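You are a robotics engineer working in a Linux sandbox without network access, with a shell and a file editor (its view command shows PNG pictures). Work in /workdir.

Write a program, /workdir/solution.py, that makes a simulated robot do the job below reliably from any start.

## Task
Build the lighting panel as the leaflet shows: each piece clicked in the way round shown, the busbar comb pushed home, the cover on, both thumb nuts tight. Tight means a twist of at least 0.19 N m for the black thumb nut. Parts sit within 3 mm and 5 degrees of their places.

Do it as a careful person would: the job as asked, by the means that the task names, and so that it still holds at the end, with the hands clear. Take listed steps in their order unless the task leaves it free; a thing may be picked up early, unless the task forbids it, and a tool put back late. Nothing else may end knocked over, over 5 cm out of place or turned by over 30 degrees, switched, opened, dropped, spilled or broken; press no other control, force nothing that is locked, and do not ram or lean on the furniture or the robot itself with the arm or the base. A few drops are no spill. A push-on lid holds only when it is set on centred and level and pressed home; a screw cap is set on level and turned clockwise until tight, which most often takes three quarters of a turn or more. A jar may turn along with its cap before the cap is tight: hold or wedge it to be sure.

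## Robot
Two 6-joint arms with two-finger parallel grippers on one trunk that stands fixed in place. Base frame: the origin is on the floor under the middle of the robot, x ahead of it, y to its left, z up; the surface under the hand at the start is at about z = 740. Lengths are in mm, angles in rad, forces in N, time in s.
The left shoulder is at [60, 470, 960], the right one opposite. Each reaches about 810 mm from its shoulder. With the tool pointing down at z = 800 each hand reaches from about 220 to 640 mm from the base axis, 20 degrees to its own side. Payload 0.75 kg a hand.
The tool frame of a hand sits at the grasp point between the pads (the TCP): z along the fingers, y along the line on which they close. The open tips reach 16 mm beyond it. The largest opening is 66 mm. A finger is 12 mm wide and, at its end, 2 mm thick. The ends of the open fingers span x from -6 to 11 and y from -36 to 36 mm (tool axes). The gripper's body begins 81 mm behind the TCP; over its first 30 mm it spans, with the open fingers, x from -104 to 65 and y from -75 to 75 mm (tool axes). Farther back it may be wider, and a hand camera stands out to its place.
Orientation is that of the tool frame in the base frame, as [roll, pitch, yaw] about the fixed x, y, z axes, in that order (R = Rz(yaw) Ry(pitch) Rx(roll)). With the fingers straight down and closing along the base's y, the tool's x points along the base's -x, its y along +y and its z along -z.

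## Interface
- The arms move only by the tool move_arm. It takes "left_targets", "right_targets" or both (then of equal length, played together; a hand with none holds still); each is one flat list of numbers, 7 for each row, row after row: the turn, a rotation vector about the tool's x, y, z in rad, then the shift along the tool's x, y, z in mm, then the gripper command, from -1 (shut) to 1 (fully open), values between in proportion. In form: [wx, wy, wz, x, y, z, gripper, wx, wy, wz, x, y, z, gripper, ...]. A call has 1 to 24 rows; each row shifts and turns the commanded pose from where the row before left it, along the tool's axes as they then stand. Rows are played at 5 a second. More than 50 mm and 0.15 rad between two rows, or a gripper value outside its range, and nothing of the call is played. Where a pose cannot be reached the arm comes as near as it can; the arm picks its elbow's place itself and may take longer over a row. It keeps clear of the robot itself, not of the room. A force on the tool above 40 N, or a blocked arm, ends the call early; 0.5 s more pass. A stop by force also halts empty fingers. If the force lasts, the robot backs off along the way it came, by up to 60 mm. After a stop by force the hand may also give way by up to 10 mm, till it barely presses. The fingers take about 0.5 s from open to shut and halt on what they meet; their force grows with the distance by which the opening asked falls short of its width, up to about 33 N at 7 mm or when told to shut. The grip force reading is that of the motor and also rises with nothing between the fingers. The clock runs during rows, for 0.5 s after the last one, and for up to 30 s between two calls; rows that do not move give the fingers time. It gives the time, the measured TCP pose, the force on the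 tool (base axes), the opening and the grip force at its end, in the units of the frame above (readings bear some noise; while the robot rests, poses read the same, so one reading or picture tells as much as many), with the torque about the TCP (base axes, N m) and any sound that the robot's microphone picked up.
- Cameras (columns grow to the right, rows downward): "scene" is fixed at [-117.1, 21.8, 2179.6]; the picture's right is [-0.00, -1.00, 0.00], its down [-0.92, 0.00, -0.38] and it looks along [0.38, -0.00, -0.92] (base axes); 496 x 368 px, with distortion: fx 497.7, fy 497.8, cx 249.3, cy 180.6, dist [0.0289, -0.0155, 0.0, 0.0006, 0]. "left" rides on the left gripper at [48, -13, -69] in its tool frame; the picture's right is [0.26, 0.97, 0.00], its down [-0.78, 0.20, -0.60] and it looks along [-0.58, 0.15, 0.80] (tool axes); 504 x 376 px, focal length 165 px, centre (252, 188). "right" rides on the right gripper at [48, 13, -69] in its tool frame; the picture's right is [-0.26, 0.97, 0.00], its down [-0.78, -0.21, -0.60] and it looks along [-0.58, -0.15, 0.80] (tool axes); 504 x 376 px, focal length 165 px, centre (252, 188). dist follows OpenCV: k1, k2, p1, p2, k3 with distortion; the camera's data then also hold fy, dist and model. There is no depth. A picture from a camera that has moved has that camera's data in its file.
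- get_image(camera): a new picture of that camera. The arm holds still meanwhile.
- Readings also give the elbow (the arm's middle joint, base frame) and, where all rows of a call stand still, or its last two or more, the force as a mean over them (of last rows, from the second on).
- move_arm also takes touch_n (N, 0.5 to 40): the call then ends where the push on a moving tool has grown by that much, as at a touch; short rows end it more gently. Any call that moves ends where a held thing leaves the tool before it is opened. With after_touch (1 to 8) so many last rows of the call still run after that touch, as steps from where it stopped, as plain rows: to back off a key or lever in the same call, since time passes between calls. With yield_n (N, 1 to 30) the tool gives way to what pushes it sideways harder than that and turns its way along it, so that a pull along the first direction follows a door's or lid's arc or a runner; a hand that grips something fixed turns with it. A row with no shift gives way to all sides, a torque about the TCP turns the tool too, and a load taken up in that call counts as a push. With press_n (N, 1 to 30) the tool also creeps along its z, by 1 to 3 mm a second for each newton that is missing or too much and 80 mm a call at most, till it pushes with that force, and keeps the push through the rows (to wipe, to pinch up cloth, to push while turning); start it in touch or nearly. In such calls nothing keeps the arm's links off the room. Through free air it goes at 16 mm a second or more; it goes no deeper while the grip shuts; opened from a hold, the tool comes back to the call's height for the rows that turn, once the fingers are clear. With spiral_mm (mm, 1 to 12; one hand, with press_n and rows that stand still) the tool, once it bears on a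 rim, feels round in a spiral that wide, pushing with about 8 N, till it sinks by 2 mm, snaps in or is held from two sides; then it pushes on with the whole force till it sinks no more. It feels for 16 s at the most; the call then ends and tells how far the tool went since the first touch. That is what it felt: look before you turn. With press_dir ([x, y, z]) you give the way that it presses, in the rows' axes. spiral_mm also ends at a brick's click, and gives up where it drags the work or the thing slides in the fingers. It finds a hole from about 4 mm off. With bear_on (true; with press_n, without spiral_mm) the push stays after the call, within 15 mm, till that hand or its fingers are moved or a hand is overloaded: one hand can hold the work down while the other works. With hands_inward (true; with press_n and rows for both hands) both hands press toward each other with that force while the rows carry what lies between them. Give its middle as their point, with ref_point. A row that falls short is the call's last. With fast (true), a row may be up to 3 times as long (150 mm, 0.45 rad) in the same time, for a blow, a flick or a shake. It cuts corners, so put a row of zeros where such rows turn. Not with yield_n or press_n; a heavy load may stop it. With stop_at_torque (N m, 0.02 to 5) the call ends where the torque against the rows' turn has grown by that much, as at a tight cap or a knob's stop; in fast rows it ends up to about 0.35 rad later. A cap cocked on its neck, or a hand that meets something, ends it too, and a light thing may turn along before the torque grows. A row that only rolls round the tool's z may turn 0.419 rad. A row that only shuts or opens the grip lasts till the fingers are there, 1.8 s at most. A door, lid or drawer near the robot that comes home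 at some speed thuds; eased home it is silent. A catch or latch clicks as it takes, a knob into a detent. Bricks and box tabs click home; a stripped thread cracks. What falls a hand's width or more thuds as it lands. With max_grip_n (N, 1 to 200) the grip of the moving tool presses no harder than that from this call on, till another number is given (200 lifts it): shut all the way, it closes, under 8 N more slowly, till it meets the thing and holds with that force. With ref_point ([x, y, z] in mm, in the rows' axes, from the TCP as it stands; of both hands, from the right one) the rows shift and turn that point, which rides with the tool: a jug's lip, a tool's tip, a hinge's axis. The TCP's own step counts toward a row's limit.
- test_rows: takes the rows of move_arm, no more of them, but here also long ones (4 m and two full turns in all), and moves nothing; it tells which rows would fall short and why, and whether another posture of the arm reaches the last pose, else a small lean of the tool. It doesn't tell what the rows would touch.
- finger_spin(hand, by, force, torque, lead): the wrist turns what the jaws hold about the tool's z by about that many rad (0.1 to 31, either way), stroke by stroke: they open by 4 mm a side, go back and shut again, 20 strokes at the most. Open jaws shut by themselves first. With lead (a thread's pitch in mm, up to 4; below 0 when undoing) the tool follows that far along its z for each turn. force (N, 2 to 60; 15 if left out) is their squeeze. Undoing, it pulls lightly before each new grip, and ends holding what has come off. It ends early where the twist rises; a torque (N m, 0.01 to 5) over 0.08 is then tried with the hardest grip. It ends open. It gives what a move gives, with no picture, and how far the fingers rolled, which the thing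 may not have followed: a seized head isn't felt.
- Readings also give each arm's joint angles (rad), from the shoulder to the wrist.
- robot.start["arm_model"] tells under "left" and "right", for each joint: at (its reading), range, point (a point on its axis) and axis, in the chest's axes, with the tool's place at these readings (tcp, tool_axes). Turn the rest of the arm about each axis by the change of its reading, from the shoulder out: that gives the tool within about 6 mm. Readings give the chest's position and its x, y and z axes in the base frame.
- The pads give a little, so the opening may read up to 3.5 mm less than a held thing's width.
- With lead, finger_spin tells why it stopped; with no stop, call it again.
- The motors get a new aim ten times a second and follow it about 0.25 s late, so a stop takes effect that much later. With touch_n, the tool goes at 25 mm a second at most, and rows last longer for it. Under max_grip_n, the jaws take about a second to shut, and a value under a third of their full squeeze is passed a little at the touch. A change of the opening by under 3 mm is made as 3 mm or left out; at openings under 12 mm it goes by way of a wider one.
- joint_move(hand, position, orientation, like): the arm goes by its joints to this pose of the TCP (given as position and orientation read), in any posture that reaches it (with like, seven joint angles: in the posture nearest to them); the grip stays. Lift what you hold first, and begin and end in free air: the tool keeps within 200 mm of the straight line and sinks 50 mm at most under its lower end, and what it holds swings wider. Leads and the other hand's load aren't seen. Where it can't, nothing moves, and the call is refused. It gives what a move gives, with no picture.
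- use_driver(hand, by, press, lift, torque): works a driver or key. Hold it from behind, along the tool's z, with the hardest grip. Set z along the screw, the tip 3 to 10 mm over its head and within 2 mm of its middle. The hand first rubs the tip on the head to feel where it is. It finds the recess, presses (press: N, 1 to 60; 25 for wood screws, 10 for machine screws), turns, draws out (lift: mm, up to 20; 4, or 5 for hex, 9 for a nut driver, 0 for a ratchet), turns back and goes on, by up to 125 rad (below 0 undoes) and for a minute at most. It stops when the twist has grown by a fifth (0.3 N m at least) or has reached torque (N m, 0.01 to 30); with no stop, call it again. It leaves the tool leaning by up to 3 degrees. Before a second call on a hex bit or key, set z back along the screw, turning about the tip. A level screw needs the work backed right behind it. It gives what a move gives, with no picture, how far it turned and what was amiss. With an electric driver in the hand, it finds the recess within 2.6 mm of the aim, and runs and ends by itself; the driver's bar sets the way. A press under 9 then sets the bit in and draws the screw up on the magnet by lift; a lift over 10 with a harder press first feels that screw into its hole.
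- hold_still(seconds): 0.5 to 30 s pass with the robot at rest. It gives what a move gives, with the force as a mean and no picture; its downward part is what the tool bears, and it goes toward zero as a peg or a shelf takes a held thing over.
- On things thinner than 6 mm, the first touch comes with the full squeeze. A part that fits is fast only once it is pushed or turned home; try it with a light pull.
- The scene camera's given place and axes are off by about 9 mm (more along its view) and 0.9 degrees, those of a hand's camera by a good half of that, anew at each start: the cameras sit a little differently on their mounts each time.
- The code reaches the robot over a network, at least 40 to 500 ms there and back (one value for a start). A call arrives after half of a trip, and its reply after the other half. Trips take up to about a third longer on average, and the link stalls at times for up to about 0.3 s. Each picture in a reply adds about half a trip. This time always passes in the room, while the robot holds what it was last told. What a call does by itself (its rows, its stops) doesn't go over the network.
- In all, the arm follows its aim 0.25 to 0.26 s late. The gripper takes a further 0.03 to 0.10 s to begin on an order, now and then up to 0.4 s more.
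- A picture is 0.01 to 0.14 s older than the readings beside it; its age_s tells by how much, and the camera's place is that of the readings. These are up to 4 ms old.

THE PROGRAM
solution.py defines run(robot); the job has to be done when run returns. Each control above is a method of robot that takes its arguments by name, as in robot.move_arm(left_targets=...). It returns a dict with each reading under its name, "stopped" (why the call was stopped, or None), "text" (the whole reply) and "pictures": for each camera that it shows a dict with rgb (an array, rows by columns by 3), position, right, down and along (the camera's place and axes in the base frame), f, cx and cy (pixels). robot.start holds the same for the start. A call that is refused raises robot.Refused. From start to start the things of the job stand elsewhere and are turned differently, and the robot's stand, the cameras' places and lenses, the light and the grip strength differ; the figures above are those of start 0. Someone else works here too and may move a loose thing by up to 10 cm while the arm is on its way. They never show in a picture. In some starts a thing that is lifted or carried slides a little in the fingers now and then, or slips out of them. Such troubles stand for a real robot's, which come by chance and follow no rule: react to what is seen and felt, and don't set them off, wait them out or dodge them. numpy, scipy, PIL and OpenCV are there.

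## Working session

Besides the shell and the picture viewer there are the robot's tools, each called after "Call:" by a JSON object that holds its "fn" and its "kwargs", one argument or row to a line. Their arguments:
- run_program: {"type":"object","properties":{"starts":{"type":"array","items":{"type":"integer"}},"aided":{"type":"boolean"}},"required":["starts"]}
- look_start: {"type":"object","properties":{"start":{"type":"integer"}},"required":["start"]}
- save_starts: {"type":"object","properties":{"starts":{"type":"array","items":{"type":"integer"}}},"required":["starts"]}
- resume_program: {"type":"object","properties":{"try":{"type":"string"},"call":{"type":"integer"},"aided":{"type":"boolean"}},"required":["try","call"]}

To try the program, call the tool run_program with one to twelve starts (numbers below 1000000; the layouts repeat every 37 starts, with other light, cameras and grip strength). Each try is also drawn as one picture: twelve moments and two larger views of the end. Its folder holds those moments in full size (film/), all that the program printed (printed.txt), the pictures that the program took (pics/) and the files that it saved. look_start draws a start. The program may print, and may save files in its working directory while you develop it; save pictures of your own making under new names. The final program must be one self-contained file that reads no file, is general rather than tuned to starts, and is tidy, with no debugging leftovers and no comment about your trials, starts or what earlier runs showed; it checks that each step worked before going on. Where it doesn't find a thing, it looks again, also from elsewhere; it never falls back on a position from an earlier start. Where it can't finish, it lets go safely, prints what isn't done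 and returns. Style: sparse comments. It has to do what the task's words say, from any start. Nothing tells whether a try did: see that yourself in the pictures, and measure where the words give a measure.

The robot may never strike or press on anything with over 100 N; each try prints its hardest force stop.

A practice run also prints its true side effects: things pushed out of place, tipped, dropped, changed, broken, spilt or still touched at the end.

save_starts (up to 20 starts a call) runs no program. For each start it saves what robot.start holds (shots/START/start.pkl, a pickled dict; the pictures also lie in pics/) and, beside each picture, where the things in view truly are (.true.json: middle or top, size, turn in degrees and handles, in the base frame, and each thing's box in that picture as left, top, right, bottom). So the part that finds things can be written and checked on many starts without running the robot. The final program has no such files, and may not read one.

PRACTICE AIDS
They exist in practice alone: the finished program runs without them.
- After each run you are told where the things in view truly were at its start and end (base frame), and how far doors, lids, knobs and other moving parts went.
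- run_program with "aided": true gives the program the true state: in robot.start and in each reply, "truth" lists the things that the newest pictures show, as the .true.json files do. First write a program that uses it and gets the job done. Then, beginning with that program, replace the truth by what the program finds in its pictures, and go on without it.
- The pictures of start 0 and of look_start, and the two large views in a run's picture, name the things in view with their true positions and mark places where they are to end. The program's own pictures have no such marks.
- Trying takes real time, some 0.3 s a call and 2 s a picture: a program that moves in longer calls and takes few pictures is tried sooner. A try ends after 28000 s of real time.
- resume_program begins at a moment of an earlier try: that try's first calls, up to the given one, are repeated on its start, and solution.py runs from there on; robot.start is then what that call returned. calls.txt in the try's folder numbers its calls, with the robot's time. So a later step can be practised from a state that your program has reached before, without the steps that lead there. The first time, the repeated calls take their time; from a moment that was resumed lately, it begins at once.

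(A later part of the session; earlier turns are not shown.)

```bash
cd /workdir && ls && wc -l src/*.py
```

```text
__pycache__
base0.pkl
body.pkl
build.sh
core.py
dev0.py
devlog.py
fing.pkl
gt.pkl
hues.pkl
lay2.pkl
layouts.pkl
params.pkl
params0.pkl
pics
runs
shots
solution.py
src
src_ctx7
start0
sv4.pkl
tools
v
    93 src/10_geom.py
   119 src/20_shape.py
   113 src/30_parts.py
   216 src/40_view.py
    96 src/45_hand.py
   284 src/50_arm.py
   103 src/60_sight.py
   264 src/65_find.py
   361 src/70_bench.py
   235 src/80_plan.py
   214 src/90_job.py
   359 src/92_fit.py
  2457 total
```

```bash
cd /workdir && cat tools/driver.py && cat build.sh && ls runs | tail -20 && df -h . | tail -1
```

```text
import os; os.environ['OMP_NUM_THREADS']=os.environ['OPENBLAS_NUM_THREADS']='1'
import sys; sys.path.insert(0,'/workdir')
from core import *
from devlog import *
import resource; cv2.setNumThreads(1)
FROM=(None,0); UNTIL=16; BUDGET=2300; LIMIT[0]=5
def run(robot):
    robot=Logged(robot,BUDGET); Tee(); F=fitter(robot,*FROM); nv=0; t0=time.time()
    try:
        if F.bench.used is None: F.bench.take_stock(); save(F.bench); print(' ',compare(F.bench,truth(robot.start)))
        while F.step<UNTIL:
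            print(' == step',F.step,STEPS[F.step][0].name,'call',robot.n,'view',nv,'cpu %.0f'%time.process_time())
            F.advance(); save(F.bench,'_%d'%F.step); nv=dump_views(nv)
        F.bench.park()
    except Exception: print('FAILED',traceback.format_exc()[-300:].replace('\n ','\n.'))
    dump_views(nv); print('step',F.step,'call',robot.n,'cpu %.0f'%time.process_time(),'wall %.0f'%(time.time()-t0),'MB',resource.getrusage(0).ru_maxrss//1000)
#!/bin/bash
cd /workdir; cat src/*.py > core.py
040_start0
041_start0
042_start1
042_start10
042_start2
042_start3
042_start4
042_start6
042_start7
042_start9
043_start18
043_start29
044_start29
045_start29
046_start16
046_start18
046_start21
046_start29
046_start4
046_start5
/dev/vda        252G  4.6G   77G   6% /
```

```bash
cd /workdir && cat src/10_geom.py src/30_parts.py src/50_arm.py
```

```text
"""Builds the lighting panel: two bars, ten rail pieces, the comb, the cover and two thumb nuts."""
import collections
import contextlib
import copy
import functools
import itertools

import cv2
import numpy as np
from scipy.optimize import linear_sum_assignment
from scipy.spatial.transform import Rotation

DEG = np.pi / 180
TABLE = 740.0
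HANDS = ('left', 'right')
X, Y, Z = np.eye(3)


# ---------------------------------------------------------------- poses

def rot(v):
    a = float(np.sqrt(v[0] * v[0] + v[1] * v[1] + v[2] * v[2]))
    if a < 1e-12:
        return np.eye(3)
    k = np.array([[0, -v[2], v[1]], [v[2], 0, -v[0]], [-v[1], v[0], 0]]) / a
    return np.eye(3) + np.sin(a) * k + (1 - np.cos(a)) * k @ k


def rotvec(R):
    return Rotation.from_matrix(R[:3, :3]).as_rotvec()


def frame(R=None, p=(0, 0, 0)):
    M = np.eye(4)
    if R is not None:
        M[:3, :3] = R
    M[:3, 3] = p
    return M


def inv(M):
    return frame(M[:3, :3].T, -M[:3, :3].T @ M[:3, 3])


def apply(M, pts):
    return np.asarray(pts, float) @ M[:3, :3].T + M[:3, 3]


def spanned(M, pts):
    """Points that ride with each of a stack of poses."""
    return pts @ np.swapaxes(M[..., :3, :3], -1, -2) + M[..., None, :3, 3]


def shifted(M, d):
    return frame(M[:3, :3], M[:3, 3] + d)


def back(M, distance):
    return shifted(M, -distance * M[:3, 2])


def twisted(M, t, about):
    """M turned by t[3:] about a point and shifted by t[:3], both in the outer axes."""
    R = rot(t[3:])
    return frame(R @ M[:3, :3], about + R @ (M[:3, 3] - about) + t[:3])


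def gap(A, B, point=(0, 0, 0)):
    """The twist, about a point that rides with A, which takes A to B."""
    return np.r_[apply(B, point) - apply(A, point), rotvec(B[:3, :3] @ A[:3, :3].T)]


def carry(src, dst):
    """Matrix that restates a twist about src as a twist about dst."""
    r = np.asarray(dst) - src
    A = np.eye(6)
    A[:3, 3:] = [[0, r[2], -r[1]], [-r[2], 0, r[0]], [r[1], -r[0], 0]]
    return A


def norm(v):
    return float(np.linalg.norm(v))


def unit(v):
    return np.asarray(v, float) / max(norm(v), 1e-9)


def spread(mm, deg):
    """Covariance of a twist from its deviations in mm and degrees."""
    return np.diag(np.r_[np.ones(3) * mm, np.ones(3) * deg * DEG] ** 2)


# ---------------------------------------------------------------- the kit
# Frame of each part as it is fitted: x along the rail, y away from the robot, z up from its foot.

WHITE, SLATE, STEEL, BLACK, GREY = (232, 219, 192), (104, 100, 93), (220, 209, 190), (62, 59, 53), (122, 118, 109)
RED, YELLOW, GREEN, BLUE = (197, 60, 48), (239, 182, 45), (68, 146, 72), (66, 100, 172)
BRASS, CREAM, COPPER = (185, 140, 50), (222, 196, 146), (185, 100, 48)
BOTH = (-1, 1)
HALF_TURN = frame(rot(Z * np.pi))


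def walls(x0, x1, y0, y1, t, z0, z1, colour):
    return [(x0, x1, y0, y0 + t, z0, z1, colour), (x0, x1, y1 - t, y1, z0, z1, colour),
            (x0, x0 + t, y0 + t, y1 - t, z0, z1, colour), (x1 - t, x1, y0 + t, y1 - t, z0, z1, colour)]


def base_shape():
    shelf = (125, 120, 113)
    boxes = [(-141, 141, -96, 96, 0, 3, SLATE), *walls(-143, 143, -98, 98, 3, 0, 22, SLATE),
             *walls(-107.4, -8.6, 57.3, 82.7, 4.3, 3, 7.7, BLUE), *walls(8.6, 107.4, 57.3, 82.7, 4.3, 3, 7.7, GREEN),
             (-108.2, 108.2, 42.5, 56, 3, 3.2, WHITE), (-60.2, 60.2, -81.2, -42.9, 3, 14, shelf),
             (-108.2, 120.3, -12.5, 12.5, 3, 4, STEEL), (-116.7, -108.2, -25.6, 25.6, 3, 39, SLATE)]
    for s in BOTH:
        boxes += [(s * 54.3, s * 60.2, -69.3, -43, 14, 19, shelf), (-108.2, 120.3, s * 12.5, s * 17.5, 9.5, 10.5, STEEL),
                  (-108.2, 120.3, s * 12.5, s * 13.5, 3, 9.5, STEEL)]
    rounds = [c for s in BOTH for c in ((s * 128.6, 0, 7.2, 3, 51, SLATE), (s * 128.6, 0, 2.4, 51, 68.5, STEEL))]
    return Shape(boxes, rounds + [(s * 123.8, t * 78.9, 2.5, 4, 4.4, (170, 170, 170)) for s in BOTH for t in BOTH])


def saddle(w, y, z, colour):
    """A body with a slot for the rail."""
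    return [(-w, w, -y, y, 5.4, z, colour)] + [(-w, w, s * 17.9, s * y, 0, 5.4, colour) for s in BOTH]


def module(w, lever=None, colour=None, boxes=(), rounds=(), y=41):
    boxes = saddle(w, y, 44, WHITE) + [(-w, w, -22.5, 22.5, 44, 68, WHITE), *boxes]
    if lever:
        boxes += [(*lever, -17.6, -7.6, 68, 76.6, colour), (0.5 - w, w - 0.5, 13.6, 21, 68, 68.2, colour),
                  (lever[0] - 0.5, lever[1] + 0.5, -16, 0.5, 68, 68.2, BLACK)]
    if y > 40:
        rounds = [(x, s * 32, 3.8, 44, 44.2, (85, 80, 72)) for x in ((-9, 9) if w > 10 else (0,)) for s in BOTH] + list(rounds)
    return Shape(boxes, rounds)


def cover_shape():
    boxes = walls(-143, 143, -98, 98, 3, 0, 29, WHITE) + [(-49, 49, -63.6, -48.4, 32, 51.6, GREY)]
    for s in BOTH:
        boxes += [(-143, 143, s * 23.3, s * 98, 29, 32, WHITE), (s * 108.6, s * 143, -23.3, 23.3, 29, 32, WHITE)]
    return Shape(boxes, [(s * 128.6, 0, 3.6, 32, 32.1, (50, 40, 30)) for s in BOTH])


BASE = base_shape()
FLAT, ON_SIDE, ON_END = [np.eye(3)], [rot(Y * s * np.pi / 2) for s in BOTH], [rot(X * s * np.pi / 2) for s in BOTH]


class Kind:
    """A sort of part. Each of its faces is (middle, closing axis, half sizes of the face pair's box, penalty)."""

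    def __init__(self, name, shape, faces, rests, turns=1, rise=20, lean=50, clarity=0.48):
        self.name, self.shape, self.faces, self.rests, self.clarity = name, shape, faces, rests, clarity
        self.rise, self.lean = rise, lean * DEG
        self.skin = skin(shape, max(12, shape.radius / 7))
        self.flesh = np.vstack([self.skin, *(shape.lo + (shape.hi - shape.lo) * (0.25 + 0.5 * corner) for corner in CORNERS)])
        self.turns = [frame(rot(Z * 2 * np.pi * k / turns)) for k in range(turns)]

    def resting(self, R, xy, level=TABLE):
        low = ((self.shape.lo[:, None] + CORNERS * (self.shape.hi - self.shape.lo)[:, None]) @ R[2]).min()
        return frame(R, np.r_[xy[:2] - (R @ self.shape.centre)[:2], level - low])


def rail_kind(name, w, y=41, turns=1, **looks):
    faces = [((0, 0, 56), 1, (w, 22.5, 12), 0.0), ((0, 0, 30), 0, (w, y, 28), 0.5)]
    faces += [((0, s * (y + 22.5) / 2, 22), 2, (w, (y - 22.5) / 2, 22), 1.5) for s in BOTH]
    return Kind(name, module(w, y=y, **looks), faces, FLAT + ON_SIDE, turns, clarity=0.38 if w < 10 and y > 40 else 0.48)


def breaker(name, colour):
    return rail_kind(name, 8.9, lever=(-6.4, 6.4), colour=colour)


def bar(name, colour):
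    shape = Shape([(-45, 45, -8, 8, 0, 18, colour), (-42, 42, -4, 4, 18, 26, BRASS)],
                  [(x, 0, 3, 26, 26.2, (85, 80, 72)) for x in range(-35, 36, 10)])
    faces = [((x, 0, 11.5), 1, (20, 8, 6.8), abs(x) / 40) for x in (-22, 0, 22)]
    faces += [((x, 0, 13), 2, (15, 8, 13), 0.2) for x in (-24, 24)]
    return Kind(name, shape, faces, FLAT + ON_END, 2, clarity=0.4)


MAIN = rail_kind('red main switch', 17.9, lever=(-15.6, 15.6), colour=RED)
TRIP = rail_kind('black earth leakage trip', 17.9, lever=(-15.5, 1.6), colour=BLACK, rounds=[(10, -11.4, 3.5, 68, 71, YELLOW)])
TIMER = rail_kind('grey time switch', 17.9, boxes=[(-17.4, 17.4, 13.6, 21, 68, 68.2, (165, 160, 150))],
                  rounds=[(0, -9, 11.5, 68, 72.5, (150, 142, 128)), (0, -9, 9.3, 72.5, 72.8, WHITE)])
BLANK = rail_kind('white blanking piece', 8.9, y=32, turns=2)
GREEN_BREAKER, YELLOW_BREAKER = breaker('green breaker', GREEN), breaker('yellow breaker', YELLOW)
BLUE_BREAKER = breaker('blue breaker', BLUE)
NEUTRAL, EARTH = bar('blue neutral bar', BLUE), bar('green earth bar', GREEN)
STOP = Kind('black end stop', Shape(saddle(4.8, 25.7, 35.7, BLACK)),
            [((0, 0, 25.7), 1, (5, 25.7, 10), 0.0), ((0, 0, 22), 0, (4.8, 26, 14), 0.5), ((0, 0, 20.5), 2, (5, 12, 15.1), 1.0)]
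            + [((0, s * 21.5, 17.85), 2, (5, 8, 17.85), 1.5) for s in BOTH],
            FLAT + ON_SIDE, 2)
COMB = Kind('busbar comb', Shape([(-53.5, 53.5, -13, 0.6, 0, 16.5, CREAM)]
                                 + [(x - 2.4, x + 2.4, 0.6, 12.2, 8, 10.8, COPPER) for x in range(-45, 46, 18)]),
            [((x, -6.2, 12.5), 1, (9, 6.8, 4), abs(x) / 30) for x in (-36, 0, 36)]
            + [((x, -6.2, z), axis, (9, 6.8, h), 3.0) for x in (-36, 36) for z, axis, h in ((4, 1, 4), (8.25, 2, 8.25))], FLAT, clarity=0.38)
COVER = Kind('white panel cover', cover_shape(), [((0, -56, 42), 1, (20, 8, 10), 0.0)], FLAT, rise=50)
NUT = Kind('black thumb nut', Shape([], [(0, 0, 12.3, 6.4, 17, BLACK), (0, 0, 7.3, 0, 6.4, BLACK), (0, 0, 3, 17, 17.1, (9, 9, 8))]),
           [((0, 0, 10), 1, (12, 12.8, 7), 0.0), ((0, 0, 11.5), 0, (12.8, 12, 5.5), 2.0)], FLAT, 24, lean=11, clarity=0.45)

RAIL = [(MAIN, -90), (TRIP, -54), (GREEN_BREAKER, -27), (GREEN_BREAKER, -9), (YELLOW_BREAKER, 9), (BLUE_BREAKER, 27),
        (BLUE_BREAKER, 45), (TIMER, 72), (BLANK, 99), (STOP, 113)]
STEPS = [(NEUTRAL, (-58, 70, 3)), (EARTH, (58, 70, 3)), *[(kind, (x, 0, 5.1)) for kind, x in RAIL],
         (COMB, (0, -41.6, 14)), (COVER, (0, 0, 22)), (NUT, (-128.6, 0, 54)), (NUT, (128.6, 0, 54))]


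# ---------------------------------------------------------------- arms

UPPER, FORE, WRIST, CRANK = 300.0, 300.0, 199.8, 59.55
LOW = np.array([-2.6, -1.6, 0.24, -2.9, 0.13, -2.9])
HIGH = np.array([2.6, 1.215, 2.9, 2.9, 2.13, 2.9])
STIFFNESS = np.array([73, 260, 225, 54, 65, 22]) * 1000


def about_y(a):
    c, s, o = np.cos(a), np.sin(a), np.zeros_like(a)
    return np.stack([c, o, s, o, o + 1, o, -s, o, c], -1).reshape(*np.shape(a), 3, 3)


def about_z(a):
    c, s, o = np.cos(a), np.sin(a), np.zeros_like(a)
    return np.stack([c, -s, o, s, c, o, o, o, o + 1], -1).reshape(*np.shape(a), 3, 3)


def forward(shoulder, q):
    """Tool poses for rows of joint angles."""
    q = np.moveaxis(np.asarray(q, float), -1, 0)
    upper = about_z(q[0]) @ about_y(q[1])
    fore = upper @ about_y(q[2])
    M = np.zeros((*q.shape[1:], 4, 4))
    M[..., :3, :3] = fore @ about_z(q[3]) @ about_y(q[4]) @ about_z(q[5])
    M[..., :3, 3] = shoulder + upper @ [CRANK, 0, UPPER] + fore[..., 2] * FORE + M[..., :3, 2] * WRIST
    M[..., 3, 3] = 1
    return M


def inverse(shoulder, M):
    """Joint angles for tool poses, elbow up, and the distance from the shoulder to the wrist."""
    w = M[..., :3, 3] - WRIST * M[..., :3, 2] - shoulder
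    span, upper, bend = np.linalg.norm(w, axis=-1), np.hypot(CRANK, UPPER), np.arctan2(CRANK, UPPER)
    waist = np.arctan2(w[..., 1], w[..., 0])
    elbow = np.arccos(np.clip((span ** 2 - upper ** 2 - FORE ** 2) / (2 * upper * FORE), -1, 1))
    lean = np.arctan2(np.hypot(w[..., 0], w[..., 1]), w[..., 2]) - np.arctan2(FORE * np.sin(elbow), upper + FORE * np.cos(elbow))
    R = np.swapaxes(about_z(waist) @ about_y(lean + elbow), -1, -2) @ M[..., :3, :3]
    return np.stack([waist, lean - bend, elbow + bend, np.arctan2(R[..., 1, 2], R[..., 0, 2]),
                     np.arccos(np.clip(R[..., 2, 2], -1, 1)), np.arctan2(R[..., 2, 1], -R[..., 2, 0])], -1), span


def between(A, B, step=8.0, turn=0.05):
    """Poses along the straight way from A to B, without A."""
    t = gap(A, B)
    n = int(max(norm(t[:3]) / step, norm(t[3:]) / turn)) + 1
    return np.array([twisted(A, t * k / n, A[:3, 3]) for k in range(1, n + 1)])


def off_stand(M):
    """Room between the hand and the plate that the arms stand on."""
    balls = np.array([(0, -35, 0, 15), (0, 35, 0, 15), (0, -55, -70, 27), (0, 55, -70, 27), (42, 0, -85, 33),
                      (-80, 0, -117, 34), (0, 0, -190, 42)])
    return ((spanned(M, balls[:, :3])[..., ::2] - [165, 847]).max(-1) - balls[:, 3]).min(-1)


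class Trouble(Exception):
    """A step did not work out."""


class Changed(Trouble):
    """Things are not as the plan took them to be."""


class Arm:
    """One arm. Poses and angles are true ones, that is readings plus offset; read and aim are in the motors' terms."""

    def __init__(self, robot, hand, listen):
        self.robot, self.hand, self.listen = robot, hand, listen
        self.side = 1 if hand == 'left' else -1
        self.shoulder = np.array([60.0, 470.0 * self.side, 960.0])
        self.offset, self.root = np.zeros(6), self.shoulder
        self.note(robot.start)
        self.aim, self.grip, self.adrift = self.commanded(self.read), 1.0, True
        self.learnt, self.known = np.zeros((2, 6)), np.zeros((2, 6), bool)
        self.load = self.hold = self.taken = self.span = None
        self.home = np.array([-1.6 * self.side, -0.4, 1.8, 0, 1.7, 0])

    def note(self, reply):
        h = self.hand
        if h + '_position' in reply:
            self.told = frame(Rotation.from_euler('xyz', reply[h + '_orientation']).as_matrix(), reply[h + '_position'])
            self.read = inverse(self.shoulder, self.told)[0]
            self.width = reply.get(h + '_width', getattr(self, 'width', 66.0))
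            self.force = np.array(reply.get(h + '_ft_force', np.zeros(3)))

    @property
    def q(self):
        return self.read + self.offset

    @property
    def pose(self):
        return self.place(self.q)

    @property
    def away(self):
        return np.abs(self.q - self.home).max() > 0.05

    @property
    def emptied(self):
        return self.load is not None and not self.span[0] < self.width < self.span[1]

    def place(self, q):
        return forward(self.root, q)

    def solve(self, M):
        return inverse(self.root, M)[0]

    def hide(self, view):
        """Marks the pixels that this arm covers."""
        q, tool = self.q, self.pose
        elbow = self.root + about_z(q[0]) @ about_y(q[1]) @ [CRANK, 0, UPPER]
        joints = [self.root - Z * 130, self.root, elbow, *apply(tool, [Z * -WRIST, Z * -100, Z * 15])]
        radii = np.array([100, 65, 65, 55, 110, 50])
        s = np.arange(0, 5.01, 0.125)
        balls = np.array([np.interp(s, range(6), c) for c in np.transpose(joints)]).T - view.pose[:3, 3]
        rays = view.rays(np.mgrid[3:view.size[1]:6, 3:view.size[0]:6].reshape(2, -1)[::-1].T)
        along = np.maximum(rays @ balls.T, 0) / np.linalg.norm(rays, axis=1)[:, None]
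        covered = ((balls ** 2).sum(1) - along ** 2 < np.interp(s, range(6), radii) ** 2).any(1)
        view.hidden |= cv2.resize(np.uint8(covered).reshape(len(range(3, view.size[1], 6)), -1), view.hidden.shape[::-1])

    def room(self, M):
        """How far the poses lie within the arm's reach and joint ranges, roughly in mm."""
        q, span = inverse(self.root, M)
        q = q - self.offset
        ranges = (np.minimum(q - LOW, HIGH - q) * [100, 300, 300, 100, 100, 100]).min(-1)
        return np.min([ranges, 601 - span, span - 200, off_stand(M)], axis=0)

    def raised(self, q, rise):
        """These joint angles with the wrist lifted, drawn in where the reach ends."""
        if not rise:
            return q
        M = shifted(self.place(q), Z * rise)
        wrist = M[:3, 3] - WRIST * M[:3, 2] - self.root
        level = min(norm(wrist[:2]), np.sqrt(max(598 ** 2 - wrist[2] ** 2, 0)))
        M[:2, 3] += unit(wrist[:2]) * level - wrist[:2]
        lifted = self.solve(M)
        return np.clip(lifted if np.abs(lifted - q).max() < 1 else np.r_[lifted[:3], q[3:]], LOW + self.offset, HIGH + self.offset)

    def commanded(self, angles):
        return forward(self.shoulder, angles)

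    def lead(self, angles, way):
        """By how much the aim must lead joints that travel this way (-1 to 1), for their friction and sag."""
        fore = about_y(angles[1] + angles[2])
        axes = np.array([fore[:, 2], (fore @ about_z(angles[3]))[:, 1]])
        tool = fore @ about_z(angles[3]) @ about_y(angles[4])[:, 2]
        reach = np.sin(angles[1] + 0.2) + fore[0, 2] + 0.5 * tool[0]
        sag = np.r_[0, 0.1 + 0.66 * reach, 0.52, axes @ np.cross(Z, tool) * [0.4, 0.25] - [0, 0.08], 0]
        band = np.array([0.2, 0.2 + 0.28 * reach, 0.34, 0.1, 0.1, 0.24])
        return (band * way - sag) * DEG + self.learnt[0] * (1 - way) / 2 + self.learnt[1] * (1 + way) / 2

    def learn(self, travel):
        """Notes the lag of joints that have just travelled, or that lag more than was thought possible."""
        lag = inverse(self.shoulder, self.aim)[0] - self.read
        for k, way in enumerate(BOTH):
            news = np.clip(lag - self.lead(self.read, way * np.ones(6)), -0.012, 0.012)
            shown = (travel * way > 0) | (news * way > 0)
            self.learnt[k] += news * shown * np.where(self.known[k], 0.6, 1)
            self.learnt[1 - k] += news * shown * ~self.known.any(0)
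            self.known[k] |= shown

    def rows(self, aims):
        rows, A = [], self.aim
        for goal in aims:
            for B in between(A, goal, 48, 0.145):
                step = np.r_[rotvec(A[:3, :3].T @ B[:3, :3]), (B - A)[:3, 3] @ A[:3, :3]]
                rows.append(([*np.where(np.abs(step) < 1e-9, 0, step), self.grip], B))
                A = B
        return rows

    def play(self, aims, rest=3, **options):
        """Plays commanded poses and lets the joints come to rest."""
        rows = self.rows([*aims, *[aims[-1]] * rest])
        for k in range(0, len(rows), 24):
            some, before = rows[k:k + 24], self.aim
            reply = self.robot.move_arm(**{self.hand + '_targets': [float(v) for row, _ in some for v in row]}, **options)
            self.listen(reply)
            self.aim = some[-1][1]
            why = reply['stopped'] or ('out of reach' if 'out of reach' in reply['text'] else None)
            if why:
                way = np.concatenate([between(A, B, 0.5) for A, B in itertools.pairwise([before] + [B for _, B in some])])
                on_line = way[np.linalg.norm(way[:, :3, 3] - self.told[:3, 3], axis=1).argmin()]
                self.aim, self.adrift = on_line if 'line' in why else self.told, True
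                if 'left the tool' in why:
                    self.span = 0, 0
                if not self.emptied:
                    raise Trouble('the %s arm was stopped: %s' % (self.hand, why))
            if self.emptied:
                raise Changed('the %s slipped' % self.load.kind.name)

    def follow(self, path, pace=1.0, force=np.zeros(3), **options):
        """Travels through these joint angles, easing in and out; the fingertips may push with a force meanwhile."""
        self.learnt[:], self.known[:] = 0, False
        path = np.vstack([self.q, path]) - self.offset
        path = np.vstack([np.linspace(a, b, 2 + int(np.abs(b - a).max() / 0.02))[:-1] for a, b in itertools.pairwise(path)] + [path[-1]])
        poses = self.commanded(path)
        cost = np.maximum(np.linalg.norm(np.diff(poses[:, :3, 3], axis=0), axis=1) / 36,
                          np.linalg.norm(np.diff(poses[:, :3, :3], axis=0), axis=(1, 2)) / 0.17)
        along = np.r_[0, np.cumsum(cost + 1e-9)] / pace
        marks = [along[-1]]
        while True:
            step = min(1.0, 0.15 + 0.8 * (along[-1] - marks[-1]), 0.3 + 0.5 * marks[-1])
            if marks[-1] - step < 0.05:
                break
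            marks.append(marks[-1] - step)
        stops = np.array([np.interp(marks[::-1], along, joint) for joint in path.T]).T
        way, last, aims = np.zeros(6), self.read, []
        for angles in stops:
            moved = np.abs(angles - last) > 0.1 * DEG
            way, last = np.where(moved, np.sign(angles - last), way), np.where(moved, angles, last)
            aims.append(angles + self.lead(angles, way) + self.winding(angles + self.offset, TIP, force))
        self.play(self.commanded(aims), **options)
        self.learn(way * (np.abs(path[-1] - path[max(0, len(path) - 8)]) > DEG))

    def nudge(self, goal, point, **options):
        """One plain shift that takes a point of the tool to the goal, allowing for the play of the joints."""
        before, aim = self.read, self.aim
        low, high = self.lead(before, -np.ones(6)), self.lead(before, np.ones(6))
        for _ in range(90):
            angles = inverse(self.shoulder, aim)[0]
            miss = goal - apply(self.place(np.clip(before, angles - high, angles - low) + self.offset), point)
            if norm(miss) < 0.15:
                break
            aim = shifted(aim, unit(miss) * max(0.2, 0.5 * norm(miss)))
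        self.play(between(self.aim, aim, 12), **options)
        self.learn((self.read - before) * (np.abs(self.read - before) > 0.12 * DEG))

    def settle(self, M, point=(0, 0, 0), within=(1.0, 1.0, 1.0), tries=5, **options):
        """Steps until a point that rides with the tool is in place."""
        goal = apply(M, point)
        for _ in range(tries):
            if norm((goal - apply(self.pose, point)) / within) < 1:
                break
            self.nudge(goal, point, **options)

    def winding(self, q, point, force):
        J = (self.place(q + np.eye(6) * 1e-5) - self.place(q)) @ np.r_[point, 1] * 1e5
        return np.asarray(force) @ J[:, :3].T / STIFFNESS

    def bear(self, M, point, forces, **options):
        """Winds the soft joints up so that a point of the tool, held at M, pushes with these forces in turn."""
        q, windings = self.solve(M) - self.offset, self.winding(self.solve(M), point, forces)
        self.learnt[:], self.known[:] = 0, False
        self.play(self.commanded([q + self.lead(q, np.clip(w / (0.1 * DEG), -1, 1)) + w for w in windings]), **options)

    def relax(self):
        """Unwinds the joints where they stand."""
        self.bear(self.pose, TIP, [np.zeros(3)], rest=1)

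    def line(self, M, pace=0.5, **options):
        self.follow(self.solve(between(self.pose, M)), pace, **options)

    def push(self, shift, step=10, **options):
        """Shifts the commanded pose as it stands."""
        self.play(between(self.aim, shifted(self.aim, shift), step), **options)

    def jaws(self, width, **options):
        self.grip = float(np.clip(width / 33 - 1, -1, 1))
        self.play([self.aim], **options)

    def roll(self, by, step=0.2):
        """Rolls about the tool's z and gives the torque against it at the end."""
        n = int(abs(by) / step) + 1
        rows = [0, 0, float(by) / n, 0, 0, 0, self.grip] * n + [0, 0, 0, 0, 0, 0, self.grip] * 2
        reply = self.robot.move_arm(**{self.hand + '_targets': rows})
        self.listen(reply)
        self.aim = self.aim @ frame(rot(Z * by))
        if reply['stopped']:
            self.aim, self.adrift = self.told, True
            raise Trouble('the %s arm was stopped: %s' % (self.hand, reply['stopped']))
        return -self.told[:3, 2] @ reply[self.hand + '_torque']

    def anchor(self):
        """Makes the commanded pose a known one again; for free air only."""
        if self.adrift:
            q = self.read
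            M = self.commanded(q + self.lead(q, np.zeros(6)))
            like = np.array([q[0], q[1], 0, q[2], q[3], q[4], q[5]]) * [-self.side, 1, 1, 1, -self.side, 1, -self.side]
            self.listen(self.robot.joint_move(hand=self.hand, position=M[:3, 3].tolist(), like=like.tolist(),
                                              orientation=Rotation.from_matrix(M[:3, :3]).as_euler('xyz').tolist()))
            self.aim, self.adrift = M, False
```

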